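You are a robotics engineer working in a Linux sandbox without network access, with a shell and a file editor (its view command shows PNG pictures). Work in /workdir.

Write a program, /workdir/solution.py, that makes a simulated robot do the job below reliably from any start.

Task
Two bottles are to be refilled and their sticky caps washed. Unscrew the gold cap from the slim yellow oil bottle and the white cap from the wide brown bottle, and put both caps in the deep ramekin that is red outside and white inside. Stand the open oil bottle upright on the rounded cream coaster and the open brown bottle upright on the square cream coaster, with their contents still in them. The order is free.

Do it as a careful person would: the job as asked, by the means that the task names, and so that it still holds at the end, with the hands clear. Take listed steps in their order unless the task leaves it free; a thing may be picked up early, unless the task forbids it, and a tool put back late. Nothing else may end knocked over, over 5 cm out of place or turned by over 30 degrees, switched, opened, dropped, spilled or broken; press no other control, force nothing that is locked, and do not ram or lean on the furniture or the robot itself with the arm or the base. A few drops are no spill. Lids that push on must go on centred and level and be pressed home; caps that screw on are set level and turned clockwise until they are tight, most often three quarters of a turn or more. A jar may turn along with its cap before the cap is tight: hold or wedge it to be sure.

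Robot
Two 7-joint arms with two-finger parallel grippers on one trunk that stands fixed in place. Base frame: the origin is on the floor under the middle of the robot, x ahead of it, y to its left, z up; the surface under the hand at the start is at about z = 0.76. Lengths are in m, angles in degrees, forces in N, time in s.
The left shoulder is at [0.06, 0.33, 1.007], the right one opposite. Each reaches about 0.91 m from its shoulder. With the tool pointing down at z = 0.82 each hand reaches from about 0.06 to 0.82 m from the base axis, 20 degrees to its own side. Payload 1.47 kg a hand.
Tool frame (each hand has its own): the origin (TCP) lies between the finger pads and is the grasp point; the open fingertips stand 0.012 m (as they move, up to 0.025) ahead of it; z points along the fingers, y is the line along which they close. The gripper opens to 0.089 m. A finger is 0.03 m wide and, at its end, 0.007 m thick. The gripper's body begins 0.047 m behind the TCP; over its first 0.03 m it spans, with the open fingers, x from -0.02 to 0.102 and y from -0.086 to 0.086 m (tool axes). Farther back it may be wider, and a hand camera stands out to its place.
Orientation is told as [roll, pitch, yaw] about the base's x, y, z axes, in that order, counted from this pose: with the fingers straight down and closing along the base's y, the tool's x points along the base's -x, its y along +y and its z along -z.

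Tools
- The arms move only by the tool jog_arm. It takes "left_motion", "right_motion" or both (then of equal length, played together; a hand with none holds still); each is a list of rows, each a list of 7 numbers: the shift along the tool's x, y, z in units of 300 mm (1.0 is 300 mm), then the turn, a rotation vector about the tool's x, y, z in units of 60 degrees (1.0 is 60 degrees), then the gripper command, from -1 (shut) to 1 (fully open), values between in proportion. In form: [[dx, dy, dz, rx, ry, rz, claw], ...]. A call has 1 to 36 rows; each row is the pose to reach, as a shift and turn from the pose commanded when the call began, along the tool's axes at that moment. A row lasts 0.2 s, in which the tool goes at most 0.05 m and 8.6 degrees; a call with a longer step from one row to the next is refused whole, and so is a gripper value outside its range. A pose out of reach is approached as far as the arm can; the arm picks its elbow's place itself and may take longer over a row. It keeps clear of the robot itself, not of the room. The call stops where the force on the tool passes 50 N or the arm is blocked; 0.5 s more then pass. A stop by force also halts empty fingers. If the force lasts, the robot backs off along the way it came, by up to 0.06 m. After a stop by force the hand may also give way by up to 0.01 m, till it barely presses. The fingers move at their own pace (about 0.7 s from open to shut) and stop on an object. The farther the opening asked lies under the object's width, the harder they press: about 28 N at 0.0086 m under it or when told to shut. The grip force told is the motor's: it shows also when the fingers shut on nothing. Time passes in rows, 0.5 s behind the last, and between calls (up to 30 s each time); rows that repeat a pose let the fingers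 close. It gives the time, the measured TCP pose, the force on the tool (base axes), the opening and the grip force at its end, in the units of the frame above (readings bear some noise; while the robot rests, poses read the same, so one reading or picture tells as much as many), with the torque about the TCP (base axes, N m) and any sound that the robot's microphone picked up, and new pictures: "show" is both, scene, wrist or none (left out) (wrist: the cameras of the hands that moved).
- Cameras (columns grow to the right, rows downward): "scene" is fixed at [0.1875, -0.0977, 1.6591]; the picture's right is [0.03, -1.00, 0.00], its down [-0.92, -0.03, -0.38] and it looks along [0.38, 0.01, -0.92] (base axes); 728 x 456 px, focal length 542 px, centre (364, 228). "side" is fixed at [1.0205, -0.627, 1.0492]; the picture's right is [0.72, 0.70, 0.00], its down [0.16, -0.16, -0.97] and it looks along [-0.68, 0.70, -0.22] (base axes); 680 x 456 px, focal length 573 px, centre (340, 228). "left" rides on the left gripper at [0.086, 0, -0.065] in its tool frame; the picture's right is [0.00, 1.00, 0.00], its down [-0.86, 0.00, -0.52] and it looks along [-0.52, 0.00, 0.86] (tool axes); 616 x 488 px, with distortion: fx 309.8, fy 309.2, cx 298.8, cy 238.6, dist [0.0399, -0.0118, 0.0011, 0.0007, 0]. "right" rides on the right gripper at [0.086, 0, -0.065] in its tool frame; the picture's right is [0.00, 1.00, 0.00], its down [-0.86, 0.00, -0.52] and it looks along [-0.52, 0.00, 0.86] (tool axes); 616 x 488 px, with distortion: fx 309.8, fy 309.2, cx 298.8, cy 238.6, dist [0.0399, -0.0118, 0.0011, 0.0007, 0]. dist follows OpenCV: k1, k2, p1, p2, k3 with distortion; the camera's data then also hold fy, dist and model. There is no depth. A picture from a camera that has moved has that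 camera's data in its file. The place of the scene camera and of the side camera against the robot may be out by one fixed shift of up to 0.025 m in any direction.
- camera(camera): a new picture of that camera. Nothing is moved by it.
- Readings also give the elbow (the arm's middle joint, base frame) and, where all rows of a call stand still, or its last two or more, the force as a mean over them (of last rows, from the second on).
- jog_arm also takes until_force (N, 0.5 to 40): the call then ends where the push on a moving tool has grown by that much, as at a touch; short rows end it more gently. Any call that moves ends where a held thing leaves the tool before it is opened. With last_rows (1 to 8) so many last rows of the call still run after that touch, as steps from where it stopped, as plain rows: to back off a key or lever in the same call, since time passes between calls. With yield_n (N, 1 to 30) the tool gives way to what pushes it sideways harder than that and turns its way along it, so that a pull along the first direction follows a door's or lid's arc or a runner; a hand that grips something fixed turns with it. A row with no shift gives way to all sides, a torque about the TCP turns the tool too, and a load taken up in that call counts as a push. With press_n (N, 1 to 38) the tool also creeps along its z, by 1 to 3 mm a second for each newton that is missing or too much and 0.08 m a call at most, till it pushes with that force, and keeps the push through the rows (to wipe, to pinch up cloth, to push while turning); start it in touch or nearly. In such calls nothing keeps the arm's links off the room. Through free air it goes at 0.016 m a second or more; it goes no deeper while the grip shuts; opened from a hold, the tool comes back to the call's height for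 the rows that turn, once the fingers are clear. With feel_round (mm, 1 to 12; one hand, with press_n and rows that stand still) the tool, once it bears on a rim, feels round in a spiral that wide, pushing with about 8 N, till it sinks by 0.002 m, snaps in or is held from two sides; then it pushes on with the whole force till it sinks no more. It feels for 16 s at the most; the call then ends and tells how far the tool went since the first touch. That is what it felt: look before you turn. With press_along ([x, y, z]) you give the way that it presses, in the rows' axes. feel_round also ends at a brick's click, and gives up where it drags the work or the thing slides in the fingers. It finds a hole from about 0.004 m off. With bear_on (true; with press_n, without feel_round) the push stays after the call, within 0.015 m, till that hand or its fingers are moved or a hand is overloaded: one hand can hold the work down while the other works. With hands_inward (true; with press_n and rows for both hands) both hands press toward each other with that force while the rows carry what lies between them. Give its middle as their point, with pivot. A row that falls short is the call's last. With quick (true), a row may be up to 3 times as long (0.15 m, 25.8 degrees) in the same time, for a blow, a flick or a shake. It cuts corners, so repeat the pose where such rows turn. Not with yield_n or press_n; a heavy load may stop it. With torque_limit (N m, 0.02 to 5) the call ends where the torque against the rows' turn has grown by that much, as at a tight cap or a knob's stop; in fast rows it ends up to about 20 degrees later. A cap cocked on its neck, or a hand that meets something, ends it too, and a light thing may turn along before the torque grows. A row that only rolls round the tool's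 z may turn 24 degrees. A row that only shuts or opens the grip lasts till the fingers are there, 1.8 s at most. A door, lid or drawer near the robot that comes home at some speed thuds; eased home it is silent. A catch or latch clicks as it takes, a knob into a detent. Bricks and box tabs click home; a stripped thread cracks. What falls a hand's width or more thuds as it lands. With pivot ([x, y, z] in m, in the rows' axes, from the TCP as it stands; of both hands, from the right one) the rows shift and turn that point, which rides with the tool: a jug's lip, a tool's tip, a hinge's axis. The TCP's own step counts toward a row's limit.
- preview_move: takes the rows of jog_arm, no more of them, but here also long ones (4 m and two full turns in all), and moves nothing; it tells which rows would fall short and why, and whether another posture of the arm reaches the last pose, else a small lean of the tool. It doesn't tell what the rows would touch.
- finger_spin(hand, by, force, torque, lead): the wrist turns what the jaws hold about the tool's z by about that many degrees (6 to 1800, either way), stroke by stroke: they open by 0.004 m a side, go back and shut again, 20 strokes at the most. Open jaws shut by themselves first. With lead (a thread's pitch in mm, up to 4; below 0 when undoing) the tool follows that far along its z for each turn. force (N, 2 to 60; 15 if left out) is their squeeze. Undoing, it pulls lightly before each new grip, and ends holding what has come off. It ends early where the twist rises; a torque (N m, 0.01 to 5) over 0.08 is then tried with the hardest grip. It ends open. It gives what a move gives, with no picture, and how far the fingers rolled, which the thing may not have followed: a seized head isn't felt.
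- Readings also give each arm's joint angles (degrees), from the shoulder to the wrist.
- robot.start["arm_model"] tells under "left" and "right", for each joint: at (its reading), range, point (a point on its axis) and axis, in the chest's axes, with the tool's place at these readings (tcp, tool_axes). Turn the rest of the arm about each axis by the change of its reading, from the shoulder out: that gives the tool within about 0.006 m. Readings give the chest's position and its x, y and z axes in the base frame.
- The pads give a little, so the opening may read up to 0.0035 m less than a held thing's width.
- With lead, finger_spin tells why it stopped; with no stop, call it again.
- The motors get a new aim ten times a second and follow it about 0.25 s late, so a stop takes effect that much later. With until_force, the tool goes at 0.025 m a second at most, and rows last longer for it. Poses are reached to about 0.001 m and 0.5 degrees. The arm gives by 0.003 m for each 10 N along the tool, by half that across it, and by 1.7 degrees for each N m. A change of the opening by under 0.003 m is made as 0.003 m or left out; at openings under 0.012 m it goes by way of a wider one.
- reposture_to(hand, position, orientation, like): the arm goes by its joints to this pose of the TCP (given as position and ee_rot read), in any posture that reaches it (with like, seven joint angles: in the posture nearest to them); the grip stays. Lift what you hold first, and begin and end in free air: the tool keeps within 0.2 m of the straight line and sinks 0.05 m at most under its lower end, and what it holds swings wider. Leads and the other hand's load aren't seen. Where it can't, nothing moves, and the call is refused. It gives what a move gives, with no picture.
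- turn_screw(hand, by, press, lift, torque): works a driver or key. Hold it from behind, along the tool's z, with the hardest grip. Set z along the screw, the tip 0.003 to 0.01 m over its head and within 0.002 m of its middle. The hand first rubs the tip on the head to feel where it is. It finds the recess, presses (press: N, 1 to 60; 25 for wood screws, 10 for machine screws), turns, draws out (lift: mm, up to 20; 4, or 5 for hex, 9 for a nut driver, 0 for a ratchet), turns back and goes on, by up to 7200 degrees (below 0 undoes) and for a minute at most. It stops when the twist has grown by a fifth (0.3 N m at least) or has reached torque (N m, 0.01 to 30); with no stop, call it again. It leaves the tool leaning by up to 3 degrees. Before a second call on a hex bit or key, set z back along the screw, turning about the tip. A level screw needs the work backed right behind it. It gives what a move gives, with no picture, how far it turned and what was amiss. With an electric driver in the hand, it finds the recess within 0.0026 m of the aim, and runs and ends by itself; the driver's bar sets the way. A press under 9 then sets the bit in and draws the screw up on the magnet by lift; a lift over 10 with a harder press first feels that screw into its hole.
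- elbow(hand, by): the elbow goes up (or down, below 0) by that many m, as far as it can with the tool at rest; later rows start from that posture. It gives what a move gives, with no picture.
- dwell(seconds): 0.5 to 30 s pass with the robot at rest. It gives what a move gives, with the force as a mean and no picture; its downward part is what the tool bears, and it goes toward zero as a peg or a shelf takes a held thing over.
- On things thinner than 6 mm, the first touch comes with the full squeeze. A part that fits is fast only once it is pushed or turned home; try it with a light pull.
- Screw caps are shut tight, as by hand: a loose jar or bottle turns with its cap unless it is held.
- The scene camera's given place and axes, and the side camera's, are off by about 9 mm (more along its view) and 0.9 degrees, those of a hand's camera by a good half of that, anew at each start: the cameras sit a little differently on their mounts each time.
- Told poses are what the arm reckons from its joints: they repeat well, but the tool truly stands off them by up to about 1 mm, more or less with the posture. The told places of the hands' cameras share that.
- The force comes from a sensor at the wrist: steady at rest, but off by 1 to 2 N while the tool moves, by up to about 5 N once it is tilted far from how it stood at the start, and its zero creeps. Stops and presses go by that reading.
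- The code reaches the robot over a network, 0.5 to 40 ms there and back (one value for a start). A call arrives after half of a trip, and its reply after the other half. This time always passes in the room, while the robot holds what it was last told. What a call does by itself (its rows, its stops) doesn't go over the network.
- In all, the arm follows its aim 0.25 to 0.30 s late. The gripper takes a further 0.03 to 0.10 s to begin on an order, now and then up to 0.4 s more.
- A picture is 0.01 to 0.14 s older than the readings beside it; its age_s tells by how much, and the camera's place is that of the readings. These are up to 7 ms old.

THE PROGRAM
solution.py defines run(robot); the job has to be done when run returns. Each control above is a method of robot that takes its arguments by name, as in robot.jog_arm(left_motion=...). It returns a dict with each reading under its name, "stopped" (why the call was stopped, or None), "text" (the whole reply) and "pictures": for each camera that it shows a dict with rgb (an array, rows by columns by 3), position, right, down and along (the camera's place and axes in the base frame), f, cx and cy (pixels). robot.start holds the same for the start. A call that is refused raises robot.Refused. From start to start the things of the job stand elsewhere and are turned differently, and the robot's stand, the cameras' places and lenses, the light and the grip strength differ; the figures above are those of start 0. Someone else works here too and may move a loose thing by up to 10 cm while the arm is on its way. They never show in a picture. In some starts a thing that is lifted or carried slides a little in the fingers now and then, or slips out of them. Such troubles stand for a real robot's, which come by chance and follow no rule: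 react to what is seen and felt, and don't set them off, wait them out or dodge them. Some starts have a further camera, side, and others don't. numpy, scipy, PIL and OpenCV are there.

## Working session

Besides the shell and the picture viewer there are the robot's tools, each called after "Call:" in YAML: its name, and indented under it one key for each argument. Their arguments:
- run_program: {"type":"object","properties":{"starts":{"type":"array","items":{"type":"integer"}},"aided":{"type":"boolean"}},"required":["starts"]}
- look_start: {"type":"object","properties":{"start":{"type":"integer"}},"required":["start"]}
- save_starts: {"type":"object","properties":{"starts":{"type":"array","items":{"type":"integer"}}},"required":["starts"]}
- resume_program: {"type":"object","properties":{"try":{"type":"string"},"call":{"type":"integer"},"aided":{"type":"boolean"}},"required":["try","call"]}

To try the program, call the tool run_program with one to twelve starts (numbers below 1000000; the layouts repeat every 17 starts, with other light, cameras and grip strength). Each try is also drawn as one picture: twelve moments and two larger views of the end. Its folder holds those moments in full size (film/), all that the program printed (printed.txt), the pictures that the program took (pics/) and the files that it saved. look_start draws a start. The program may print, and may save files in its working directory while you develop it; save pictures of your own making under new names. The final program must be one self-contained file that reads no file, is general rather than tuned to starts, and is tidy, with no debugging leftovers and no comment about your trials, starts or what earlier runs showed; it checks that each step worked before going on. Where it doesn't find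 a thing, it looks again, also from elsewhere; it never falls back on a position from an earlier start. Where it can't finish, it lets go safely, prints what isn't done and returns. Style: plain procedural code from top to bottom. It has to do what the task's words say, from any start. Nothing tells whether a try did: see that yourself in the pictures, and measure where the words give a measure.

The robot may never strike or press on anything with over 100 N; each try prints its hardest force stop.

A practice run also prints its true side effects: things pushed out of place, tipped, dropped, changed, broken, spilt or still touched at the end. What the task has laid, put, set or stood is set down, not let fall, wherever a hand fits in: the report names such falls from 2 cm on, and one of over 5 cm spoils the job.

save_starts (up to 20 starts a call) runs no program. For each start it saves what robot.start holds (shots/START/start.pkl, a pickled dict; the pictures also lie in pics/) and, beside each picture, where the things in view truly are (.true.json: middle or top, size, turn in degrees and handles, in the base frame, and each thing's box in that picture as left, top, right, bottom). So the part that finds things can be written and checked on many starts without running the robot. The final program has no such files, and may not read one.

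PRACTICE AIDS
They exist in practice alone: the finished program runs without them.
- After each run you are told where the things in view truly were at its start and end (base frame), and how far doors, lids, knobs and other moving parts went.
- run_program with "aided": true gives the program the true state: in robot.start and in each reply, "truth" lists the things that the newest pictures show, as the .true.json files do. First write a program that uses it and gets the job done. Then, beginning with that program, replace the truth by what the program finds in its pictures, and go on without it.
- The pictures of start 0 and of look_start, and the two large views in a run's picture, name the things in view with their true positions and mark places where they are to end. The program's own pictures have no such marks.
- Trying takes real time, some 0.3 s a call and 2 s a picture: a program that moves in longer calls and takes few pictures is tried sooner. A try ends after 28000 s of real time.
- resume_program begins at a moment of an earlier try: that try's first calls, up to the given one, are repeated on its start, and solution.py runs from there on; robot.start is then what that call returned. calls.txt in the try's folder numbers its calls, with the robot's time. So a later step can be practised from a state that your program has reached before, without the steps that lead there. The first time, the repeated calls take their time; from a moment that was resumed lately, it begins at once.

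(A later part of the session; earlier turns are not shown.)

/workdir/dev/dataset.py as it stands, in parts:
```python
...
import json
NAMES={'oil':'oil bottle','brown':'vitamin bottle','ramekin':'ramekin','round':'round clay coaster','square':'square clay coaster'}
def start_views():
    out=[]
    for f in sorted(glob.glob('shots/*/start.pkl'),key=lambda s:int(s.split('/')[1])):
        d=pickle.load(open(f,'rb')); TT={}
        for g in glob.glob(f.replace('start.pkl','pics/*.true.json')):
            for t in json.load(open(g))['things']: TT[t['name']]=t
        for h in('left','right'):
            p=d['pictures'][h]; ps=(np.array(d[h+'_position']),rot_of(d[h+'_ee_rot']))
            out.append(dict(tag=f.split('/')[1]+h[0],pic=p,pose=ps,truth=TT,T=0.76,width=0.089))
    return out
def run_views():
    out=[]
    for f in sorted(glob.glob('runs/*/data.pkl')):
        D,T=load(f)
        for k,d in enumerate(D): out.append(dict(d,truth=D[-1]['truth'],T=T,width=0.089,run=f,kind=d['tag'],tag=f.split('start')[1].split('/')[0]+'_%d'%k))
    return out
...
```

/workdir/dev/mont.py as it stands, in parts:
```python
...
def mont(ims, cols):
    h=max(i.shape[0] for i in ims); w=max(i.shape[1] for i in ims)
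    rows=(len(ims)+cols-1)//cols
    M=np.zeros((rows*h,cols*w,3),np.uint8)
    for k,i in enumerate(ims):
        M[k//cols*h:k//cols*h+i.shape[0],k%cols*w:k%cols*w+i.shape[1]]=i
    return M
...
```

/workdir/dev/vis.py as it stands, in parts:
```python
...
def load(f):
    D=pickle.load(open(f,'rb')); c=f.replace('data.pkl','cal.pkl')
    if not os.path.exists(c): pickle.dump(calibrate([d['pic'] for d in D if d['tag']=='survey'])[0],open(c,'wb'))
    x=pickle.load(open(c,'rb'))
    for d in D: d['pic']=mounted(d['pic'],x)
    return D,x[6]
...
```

View /workdir/view/a.png

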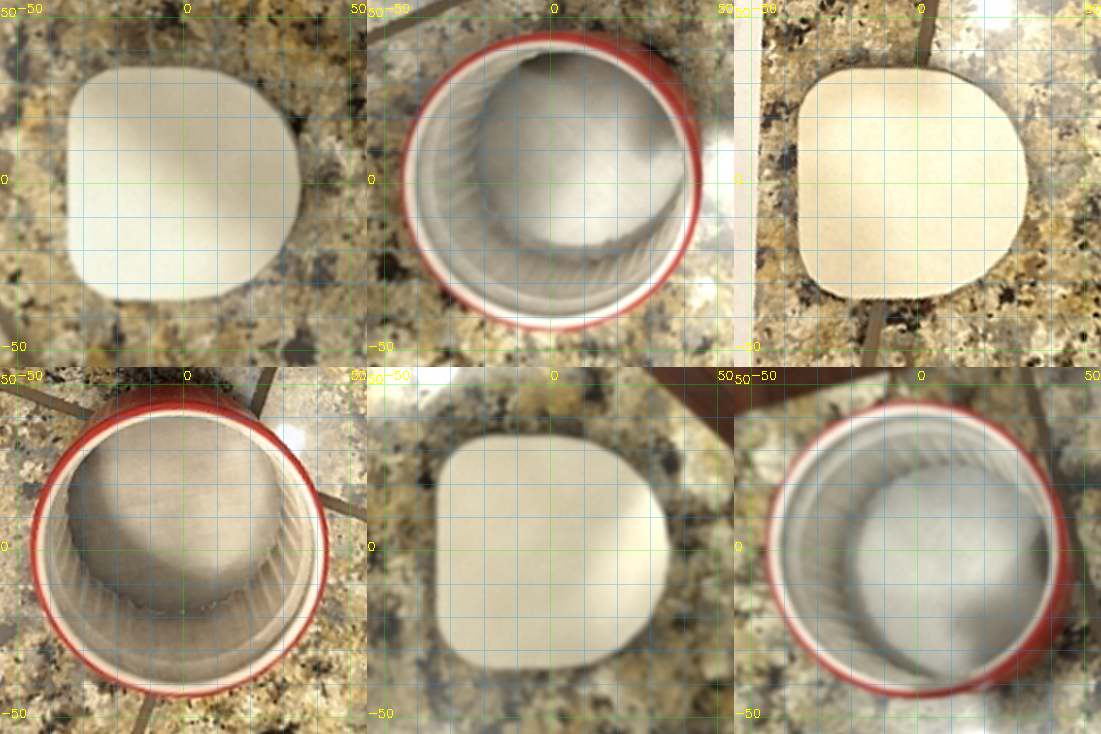

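```bash
mkdir -p /workdir/src; cd /workdir; cat > src/a_head.py <<'E'
"""Open two bottles, put their caps in the ramekin and stand them on their coasters.

The right hand looks, carries and unscrews from above.  The left hand steadies
the standing bottle from the side.  Lengths are in m, angles in degrees, and
heights named h are measured from the table.
"""
from itertools import combinations
from types import SimpleNamespace

import cv2
import numpy as np
from scipy import ndimage
from scipy.optimize import least_squares
from scipy.spatial.transform import Rotation

UP = np.array([0.0, 0.0, 1.0])
TOOL_DOWN = np.diag([-1.0, 1.0, -1.0])
FULL_OPEN = 0.089
ROUGH_TABLE = 0.76

# Shapes.  body: (h, radius) of a turned shape; rims: (h, radius) of circles that
# show all round; cues: (colour, h, inner radius, outer radius, weight) of flat rings.
BROWN_BODY = [(0.002, 0.0335), (0.070, 0.0335), (0.080, 0.0325), (0.090, 0.029), (0.102, 0.0215)]
OIL_BODY = [(0.002, 0.020), (0.066, 0.020), (0.075, 0.0185), (0.084, 0.0145), (0.092, 0.009)]
BROWN_CUES = [('brown', 0.082, 0.023, 0.032, 1.0), ('brown', 0.082, 0.045, 0.060, -0.7)]
OIL_CUES = [('yellow', 0.076, 0.0, 0.018, 0.8), ('yellow', 0.076, 0.030, 0.045, -0.8)]
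COASTER_CUES = [('plain', 0.008, 0.0, 0.030, 1.0), ('plain', 0.008, 0.050, 0.062, -0.8)]
SHAPES = {
    'brown bottle': dict(
        body=BROWN_BODY + [(0.110, 0.0225), (0.129, 0.0225)], rims=[(0.129, 0.0222)],
        cues=BROWN_CUES + [('white', 0.129, 0.0, 0.020, 0.5), ('white', 0.129, 0.030, 0.040, -0.3)]),
    'open brown bottle': dict(
        body=BROWN_BODY + [(0.110, 0.020), (0.126, 0.020)], rims=[(0.126, 0.020)],
        cues=BROWN_CUES + [('dark', 0.126, 0.0, 0.015, 0.4)]),
    'oil bottle': dict(
        body=OIL_BODY + [(0.100, 0.012), (0.116, 0.012)], rims=[(0.116, 0.0118)],
        cues=OIL_CUES + [('yellow', 0.104, 0.0, 0.011, 0.3), ('yellow', 0.116, 0.018, 0.028, -0.2)]),
    'open oil bottle': dict(
        body=OIL_BODY + [(0.100, 0.0095), (0.113, 0.0095)], rims=[(0.113, 0.0095)],
        cues=OIL_CUES + [('yellow', 0.095, 0.0, 0.010, 0.2)]),
    'ramekin': dict(
        body=[(0.002, 0.040), (0.046, 0.045)], rims=[(0.046, 0.0428)],
        cues=[('red', 0.046, 0.042, 0.047, 1.0), ('red', 0.046, 0.0, 0.036, -1.0),
              ('white', 0.046, 0.0, 0.036, 0.5)]),
    'square coaster': dict(corners=[0.006, 0.006, 0.006, 0.006], cues=COASTER_CUES),
    'round coaster': dict(corners=[0.035, 0.016, 0.016, 0.035], cues=COASTER_CUES),
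}
COASTER_HALF, COASTER_HEIGHT = 0.035, 0.008

# The plan of the table is a grid over the area that the arms can work in.
CELL = 0.002
PLAN_X, PLAN_Y = np.meshgrid(np.arange(0.16, 1.0, CELL), np.arange(-0.58, 0.44, CELL), indexing='ij')
PLAN = np.stack([PLAN_X, PLAN_Y], -1)


class Trouble(Exception):
    """A step has failed in a way that cannot be mended."""


# ---------------------------------------------------------------- geometry

def turn(axis, angle):
    return Rotation.from_euler(axis, angle, degrees=True).as_matrix()


def heading(azimuth):
    a = np.radians(azimuth)
    return np.stack([np.cos(a), np.sin(a), 0 * a], -1)


def azimuth_of(vector):
    return np.degrees(np.arctan2(vector[1], vector[0]))


def distance(a, b):
    return np.linalg.norm(np.asarray(a)[..., :2] - np.asarray(b)[..., :2], axis=-1)


def over(xy, z):
    xy = np.asarray(xy, float)[..., :2]
    return np.concatenate([xy, np.broadcast_to(np.asarray(z, float)[..., None], xy.shape[:-1] + (1,))], -1)


def overhand(azimuth, lean=0.0):
    """Tool axes with the fingers leaning toward the azimuth and the camera on that side."""
    return turn('z', azimuth) @ turn('y', -lean) @ turn('z', 180) @ TOOL_DOWN


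def underhand(azimuth, lean):
    """Tool axes with the fingers leaning toward the azimuth and the camera beneath them."""
    return turn('z', azimuth) @ turn('y', -lean) @ TOOL_DOWN


def fingertip(opening):
    """How far the fingertips stand ahead of the tool point; the fingers swing on links."""
    return np.sqrt(0.055 ** 2 - (opening / 2 - 0.009) ** 2) - 0.030


def blur(image, sigma):
    return cv2.GaussianBlur(image, (0, 0), sigma)


def ramp(value, none, full):
    return np.clip((value - none) / (full - none), 0, 1)

E
cat > src/b_vision.py <<'E'

# ---------------------------------------------------------------- cameras

def camera_axes(view):
    return np.array([view['right'], view['down'], view['along']])


def project(view, points):
    local = (np.asarray(points) - view['position']) @ camera_axes(view).T
    depth = np.maximum(local[..., 2], 1e-3)
    x, y = local[..., 0] / depth, local[..., 1] / depth
    k1, k2, p1, p2, k3 = view['dist']
    r2 = np.minimum(x * x + y * y, 2.5)
    gain = 1 + r2 * (k1 + r2 * (k2 + r2 * k3))
    u = x * gain + 2 * p1 * x * y + p2 * (r2 + 2 * x * x)
    v = y * gain + p1 * (r2 + 2 * y * y) + 2 * p2 * x * y
    return np.clip(np.stack([view['f'] * u + view['cx'], view['fy'] * v + view['cy']], -1), -9000, 9000)


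def sight_lines(view, pixels):
    matrix = np.array([[view['f'], 0, view['cx']], [0, view['fy'], view['cy']], [0, 0, 1]])
    flat = cv2.undistortPoints(np.asarray(pixels, float).reshape(-1, 1, 2), matrix, np.array(view['dist']))
    return over(flat.reshape(-1, 2), 1.0)


def meet_level(view, lines, z):
    rays = lines @ camera_axes(view)
    return (view['position'] + rays * ((z - view['position'][2]) / rays[:, 2:]))[:, :2]


def sample(image, pixels):
    pixels = pixels.astype(np.float32)
    return cv2.remap(image, pixels[..., 0], pixels[..., 1], cv2.INTER_LINEAR)


def remounted(view, mount):
    """The view with its camera shifted and turned by the six numbers of the mount's error."""
    axes = camera_axes(view)
    right, down, along = Rotation.from_rotvec(mount[3:6]).as_matrix().T @ axes
    return dict(view, position=view['position'] + mount[:3] @ axes, right=right, down=down, along=along)


def calibrate(views):
    """The mount's error and the table's level that make the table's speckles agree between views."""
    sift = cv2.SIFT_create(1200)
    marks = []
    for view in views:
        points, codes = sift.detectAndCompute(cv2.cvtColor(view['rgb'], cv2.COLOR_RGB2GRAY),
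                                              view['clear'].astype(np.uint8))
        marks.append((sight_lines(view, [point.pt for point in points]), codes))
    spots = [meet_level(view, lines, ROUGH_TABLE) for view, (lines, _) in zip(views, marks)]
    pairs = []
    for i, j in combinations(range(len(views)), 2):
        near = (distance(spots[i][:, None], spots[j]) < 0.04).astype(np.uint8)
        found = cv2.BFMatcher().knnMatch(marks[i][1], marks[j][1], 2, near)
        good = [m[0] for m in found if len(m) == 2 and m[0].distance < 0.6 * m[1].distance]
        if good:
            pairs.append((i, j, marks[i][0][[m.queryIdx for m in good]], marks[j][0][[m.trainIdx for m in good]]))
    if not pairs:
        raise Trouble('the pictures of the table do not match each other')

    def gaps(guess):
        moved = [remounted(view, guess) for view in views]
        return np.concatenate([meet_level(moved[i], a, guess[6]) - meet_level(moved[j], b, guess[6])
                               for i, j, a, b in pairs]).ravel()

    guess = np.r_[np.zeros(6), ROUGH_TABLE]
    for scale in (0.005, 0.0007):
        guess = least_squares(gaps, guess, loss='cauchy', f_scale=scale, x_scale=0.01).x
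    if np.sum(np.abs(gaps(guess)) < 0.001) < 300:
        raise Trouble('the hand camera could not be calibrated')
    return guess[:6], guess[6]


def blot(view, mask, points):
    cv2.fillConvexPoly(mask, cv2.convexHull(project(view, points).reshape(-1, 2).astype(np.int32)), 0)


def blot_thing(view, mask, shape, foot):
    rings = [foot + h * UP + (r + 0.003) * heading(np.arange(0, 360, 20)) for h, r in SHAPES[shape]['body']]
    for pair in zip(rings, rings[1:]):
        blot(view, mask, np.array(pair))


def clear_of_fingers(view, place, axes, opening):
    """1 where the picture shows the room, 0 where the hand's own fingers are."""
    mask = np.ones(view['rgb'].shape[:2], np.float32)
    tip = fingertip(opening)
    for side in (-1, 1):
        for thick, front, back in ((0.016, tip + 0.003, tip - 0.045), (0.050, tip - 0.040, -0.050)):
            corners = [[x, side * (opening / 2 + y), z]
                       for x in (-0.018, 0.018) for y in (-0.003, thick) for z in (front, back)]
            blot(view, mask, np.array(corners) @ axes.T + place)
    return mask


def bare_table(views, table):
    """The cells of the plan where two views show the same speckles at the table's level."""
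    layers = []
    for view in views:
        pixels = project(view, over(PLAN, table))
        grey = np.log(sample(blur(view['rgb'].mean(-1, dtype=np.float32), 0.6), pixels) + 20)
        detail = blur(grey, 0.7) - blur(grey, 2.5)
        seen = ndimage.minimum_filter(sample(view['clear'], pixels), 7) > 0.5
        layers.append((detail, np.sqrt(blur(detail ** 2, 3) + 0.01 ** 2), seen))
    agreement = np.max([blur(a[0] * b[0], 3) / (a[1] * b[1]) * (a[2] & b[2])
                        for a, b in combinations(layers, 2)], axis=0)
    bare = ndimage.binary_opening(ndimage.median_filter(agreement, 7) > 0.62, iterations=4)
    labels, _ = ndimage.label(bare)
    return labels == 1 + np.argmax(np.bincount(labels.ravel(), minlength=2)[1:])


def table_colour(views, bare, table):
    samples = []
    for view in views:
        pixels = project(view, over(PLAN, table))
        samples.append(sample(blur(view['rgb'], 1.0), pixels)[bare & (sample(view['clear'], pixels) > 0.5)])
    return np.median(np.concatenate(samples), axis=0).astype(np.float32)


def classify(view, reference):
    """Add to the view how much each pixel looks like each colour, measured against the table's."""
    level = np.log((blur(view['rgb'].astype(np.float32), 1.0) + 3) / (reference + 3))
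    light = level[..., 1]
    red, blue = level[..., 0] - light, level[..., 2] - light
    grain = np.sqrt(np.maximum(blur(light ** 2, 1.5) - blur(light, 1.5) ** 2, 0))
    pale = ramp(blue, -0.02, 0.06) * ramp(red, 0.08, 0.03)
    view['colours'] = {
        'yellow': ramp(blue, -0.25, -0.45) * ramp(red, 0.32, 0.24) * ramp(red, -0.08, 0.0),
        'brown': ramp(light, -0.5, -0.8) * ramp(red, 0.12, 0.25) * ramp(red, 0.8, 0.6),
        'red': ramp(red, 0.25, 0.6),
        'dark': ramp(light, -0.6, -1.0),
        'white': pale * ramp(light, -0.9, -0.5) * ramp(grain, 0.10, 0.05),
        'plain': pale * ramp(light, -0.4, -0.1) * ramp(grain, 0.03, 0.012),
    }
    view['tones'] = np.dstack([light, 2 * red, 2 * blue])
    return view


# ---------------------------------------------------------------- finding things

def ring_kernel(inner, outer):
    steps = np.arange(-int(outer / CELL) - 1, int(outer / CELL) + 2) * CELL
    radius = np.hypot(*np.meshgrid(steps, steps))
    ring = ((radius >= inner) & (radius <= outer)).astype(np.float32)
    return ring / ring.sum()


def colour_evidence(shape, views, level):
    """For each cell of the plan, how well the colours fit the shape standing there."""
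    total, weight = 0, 0
    for view in views:
        score, seen = 0, 1
        for colour, h, inner, outer, factor in SHAPES[shape]['cues']:
            pixels = project(view, over(PLAN, level + h))
            clear = sample(view['clear'], pixels)
            kernel = ring_kernel(inner, outer)
            share = cv2.filter2D(clear, -1, kernel)
            score += factor * cv2.filter2D(clear * sample(view['colours'][colour], pixels), -1, kernel) / (share + 0.02)
            if factor > 0:
                seen = np.minimum(seen, ramp(share, 0.3, 0.9))
        total, weight = total + score * seen, weight + seen
    return total / np.maximum(weight, min(len(views), 2) - 0.3)


def outline(shape, eye, yaw):
    """Points on the edges that a camera at eye (from the shape's foot) sees, and points just along them."""
    model = SHAPES[shape]
    if 'corners' in model:
        loop = np.concatenate([(COASTER_HALF - r) * np.sqrt(2) * heading(45 + 90 * k)
                               + r * heading(90 * k + np.linspace(0, 90, 12))
                               for k, r in enumerate(model['corners'])])
        loop = np.vstack([loop, loop[:1]]) @ turn('z', yaw).T + COASTER_HEIGHT * UP
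        run = np.r_[0, np.cumsum(distance(loop[1:], loop[:-1]) + 1e-9)]
        marks = np.linspace(0, run[-1], 80, endpoint=False)
        return [np.stack([np.interp(marks + ahead, run, column) for column in loop.T], -1) for ahead in (0, 0.0005)]
    angles = np.arange(0, 360, 7.5)
    points = [h * UP + r * heading(angles) for h, r in model['rims']]
    onward = [h * UP + r * heading(angles + 1) for h, r in model['rims']]
    heights, radii = np.array(model['body']).T
    h = np.arange(heights[0] + 0.002, heights[-1] - 0.001, 0.004)
    r = np.interp(h, heights, radii)
    slope = (np.interp(h + 0.001, heights, radii) - np.interp(h - 0.001, heights, radii)) / 0.002
    cosine = (r + slope * (eye[2] - h)) / max(np.hypot(*eye[:2]), 1e-6)
    h, r, slope, cosine = (a[np.abs(cosine) < 0.95] for a in (h, r, slope, cosine))
    for side in (-1, 1):
        outward = heading(azimuth_of(eye) + side * np.degrees(np.arccos(cosine)))
        edge = h[:, None] * UP + r[:, None] * outward
        points.append(edge)
        onward.append(edge - side * 0.0005 * (UP + slope[:, None] * outward))
    return np.concatenate(points), np.concatenate(onward)


def edge_evidence(shape, views, level, centre, shifts, yaw):
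    """For each shift from centre, how sharp the pictures are on the outline and how calm within it."""
    total, count, whole = 0, 0, 0
    for view in views:
        foot = over(centre, level)
        points, onward = outline(shape, view['position'] - foot, yaw)
        along = project(view, foot + onward) - project(view, foot + points)
        normal = along[:, ::-1] * [-1, 1] / (np.linalg.norm(along, axis=1, keepdims=True) + 1e-9)
        pixels = project(view, foot + points + over(shifts, 0.0)[:, None])
        outside, inside, deep = (sample(view['tones'], pixels + step * normal) for step in (1.5, -1.5, -4.5))
        jump, ripple = np.linalg.norm(outside - inside, axis=-1), np.linalg.norm(inside - deep, axis=-1)
        seen = sample(view['clear'], pixels) > 0.5
        total += (seen * (jump / (jump + 0.2) - 0.7 * ripple / (ripple + 0.2))).sum(1)
        count, whole = count + seen.sum(1), max(whole, len(points))
    return total / np.maximum(count, 0.6 * whole)


def square_of_shifts(step, count):
    steps = np.arange(-count, count + 1) * step
    return np.stack(np.meshgrid(steps, steps), -1).reshape(-1, 2)


def fit_outline(shape, views, level, centre):
    yaws = np.arange(0, 360, 10.0) if 'corners' in SHAPES[shape] else [0.0]
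    for shifts in (square_of_shifts(0.0012, 7), square_of_shifts(0.0003, 4)):
        scores = np.array([edge_evidence(shape, views, level, centre, shifts, yaw) for yaw in yaws])
        i, j = np.unravel_index(np.argmax(scores), scores.shape)
        centre = centre + shifts[j]
        yaws = yaws[i] + np.linspace(-6, 6, 7) if len(yaws) > 1 else yaws
    return centre, scores[i, j]


def candidates(shape, views, level, region):
    """The best few places of the shape within the region, as (colour fit, edge fit, place)."""
    evidence = np.where(region, colour_evidence(shape, views, level), 0)
    found = []
    for _ in range(3):
        cell = np.unravel_index(np.argmax(evidence), evidence.shape)
        if evidence[cell] < 0.15:
            break
        centre, edges = fit_outline(shape, views, level, PLAN[cell])
        found.append((evidence[cell], edges, centre))
        evidence[distance(PLAN, PLAN[cell]) < 0.04] = 0
    return found

E
cat > dev/t1.py <<'E'
import sys,glob,pickle,time; sys.path.insert(0,'dev')
import dataset as ds
exec(open('src/a_head.py').read()+open('src/b_vision.py').read())
np.set_printoptions(suppress=True,linewidth=200,precision=3)
N={'ramekin':'ramekin','brown bottle':'vitamin bottle','oil bottle':'oil bottle','square coaster':'square clay coaster','round coaster':'round clay coaster'}
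fmt=lambda C,c:' | '.join('%.2f %.2f e=%.1f'%(a,b,1000*distance(x,c)) for a,b,x in C)
ims=[]
for f in sorted(glob.glob('runs/*/data.pkl')):
    D=pickle.load(open(f,'rb')); V=[]
    for d in D:
        v=d['pic']; v['clear']=clear_of_fingers(v,*d['pose'],0.089); V.append(v)
    t=time.time(); m,T=calibrate(V[:6]); V=[remounted(v,m) for v in V]
    bare=bare_table(V[:6],T); ref=table_colour(V[:6],bare,T); V=[classify(v,ref) for v in V]
    ims.append(np.repeat(np.uint8(bare*255)[::-1,::-1,None],3,2))
    print(f,T,ref,time.time()-t)
    for s,n in N.items():
        c=D[-1]['truth'][n]['centre']; t=time.time()
        print('  %-14s'%s,fmt(candidates(s,V[:6],T,np.ones(bare.shape,bool)),c),' t%.1f'%(time.time()-t))
        k=[d['tag'] for d in D].index(n)
        print('     close      ',fmt(candidates(s,[V[k]],T,distance(PLAN,c)<0.15),c))
ds.Image.fromarray(ds.mont(ims,4)).resize((1020,210)).save('view/a.png')
E
python3 dev/t1.py
```

```text
runs/005_start17/data.pkl 0.7613524215323275 [180. 163. 126.] 2.902444839477539
  ramekin        0.67 0.39 e=0.4 | 0.49 0.07 e=176.6 | 0.48 0.10 e=178.1  t2.5
     close       0.65 0.37 e=0.5 | 0.48 0.14 e=143.0 | 0.48 0.13 e=149.0
  brown bottle   0.95 0.40 e=0.4 | 0.50 0.12 e=470.2 | 0.46 0.13 e=477.9  t3.0
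     close       0.77 0.40 e=0.4 | 0.46 0.18 e=128.5 | 0.35 0.14 e=45.4
  oil bottle     0.89 0.31 e=0.3 | 0.16 0.15 e=54.6  t3.6
     close       0.95 0.31 e=1.5
  square coaster 0.94 0.26 e=222.8 | 0.83 0.50 e=0.2 | 0.48 0.22 e=133.3  t4.1
     close       0.78 0.47 e=0.4 | 0.65 0.22 e=139.6 | 0.31 0.18 e=30.5
  round coaster  0.94 0.48 e=0.3 | 0.83 0.43 e=222.1 | 0.48 0.26 e=212.2  t4.1
     close       0.88 0.44 e=0.4
runs/005_start18/data.pkl 0.7590434117860008 [172. 149. 107.] 2.023195743560791
  ramekin        0.71 0.39 e=1.5 | 0.49 0.08 e=164.2 | 0.49 0.09 e=206.0  t2.3
     close       0.67 0.40 e=1.6 | 0.49 0.20 e=128.0 | 0.43 0.21 e=88.6
  brown bottle   0.91 0.40 e=1.7 | 0.50 0.13 e=474.0 | 0.42 0.16 e=420.7  t3.0
     close       0.85 0.43 e=1.8 | 0.49 0.20 e=80.8 | 0.38 0.21 e=155.8
  oil bottle     0.92 0.37 e=1.0 | 0.16 0.18 e=249.1  t3.1
     close       0.93 0.35 e=0.7
  square coaster 0.96 0.55 e=1.3 | 0.87 0.31 e=366.5 | 0.46 0.18 e=397.9  t5.0
     close       0.97 0.51 e=1.3 | 0.36 0.18 e=109.6 | 0.16 0.22 e=27.3
  round coaster  0.96 0.43 e=364.4 | 0.87 0.57 e=1.1 | 0.46 0.17 e=86.9  t4.6
     close       0.85 0.48 e=1.3 | 0.46 0.23 e=157.2 | 0.35 0.15 e=149.6
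runs/005_start19/data.pkl 0.7599152391604499 [177. 163. 127.] 2.3438057899475098
  ramekin        0.49 0.06 e=159.0 | 0.48 0.08 e=143.3 | 0.46 0.09 e=181.8  t2.3
     close       0.65 0.34 e=3.5 | 0.48 0.16 e=119.8 | 0.42 0.18 e=79.0
  brown bottle   0.95 0.37 e=1.5 | 0.50 0.12 e=252.6 | 0.35 0.11 e=280.2  t3.0
     close       0.86 0.39 e=0.8 | 0.38 0.20 e=136.5 | 0.37 0.17 e=78.7
  oil bottle     0.90 0.33 e=2.1  t2.9
     close       0.93 0.30 e=0.6
  square coaster 0.91 0.38 e=2.2 | 0.89 0.27 e=293.8 | 0.54 0.17 e=474.7  t4.4
     close       0.96 0.44 e=0.6 | 0.42 0.20 e=119.3 | 0.18 0.19 e=39.6
  round coaster  0.91 0.34 e=291.5 | 0.89 0.46 e=1.7 | 0.54 0.16 e=353.8  t4.4
     close       0.90 0.47 e=1.4 | 0.19 0.26 e=85.8 | 0.18 0.15 e=37.3
runs/005_start20/data.pkl 0.7584380732418963 [176. 155. 118.] 2.4144997596740723
  ramekin        0.73 0.38 e=0.9 | 0.49 0.07 e=161.6 | 0.48 0.06 e=192.6  t2.5
     close       0.63 0.37 e=0.6 | 0.49 0.14 e=114.0 | 0.48 0.17 e=149.3
  brown bottle   0.91 0.42 e=1.3 | 0.52 0.12 e=484.2 | 0.44 0.12 e=487.5  t3.1
     close       0.76 0.45 e=0.5 | 0.64 0.18 e=89.8 | 0.29 0.22 e=107.6
  oil bottle     0.91 0.32 e=1.2 | 0.15 0.23 e=205.4  t3.0
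     close       0.98 0.30 e=1.7 | 0.19 0.20 e=156.2
  square coaster 0.95 0.28 e=111.3 | 0.87 0.42 e=0.4 | 0.50 0.16 e=450.3  t4.3
     close       0.98 0.25 e=114.3 | 0.89 0.45 e=1.0 | 0.16 0.19 e=41.4
  round coaster  0.95 0.49 e=1.1 | 0.87 0.37 e=114.3 | 0.50 0.15 e=411.5  t4.2
     close       0.97 0.41 e=114.5 | 0.96 0.42 e=0.9 | 0.20 0.16 e=45.0
```

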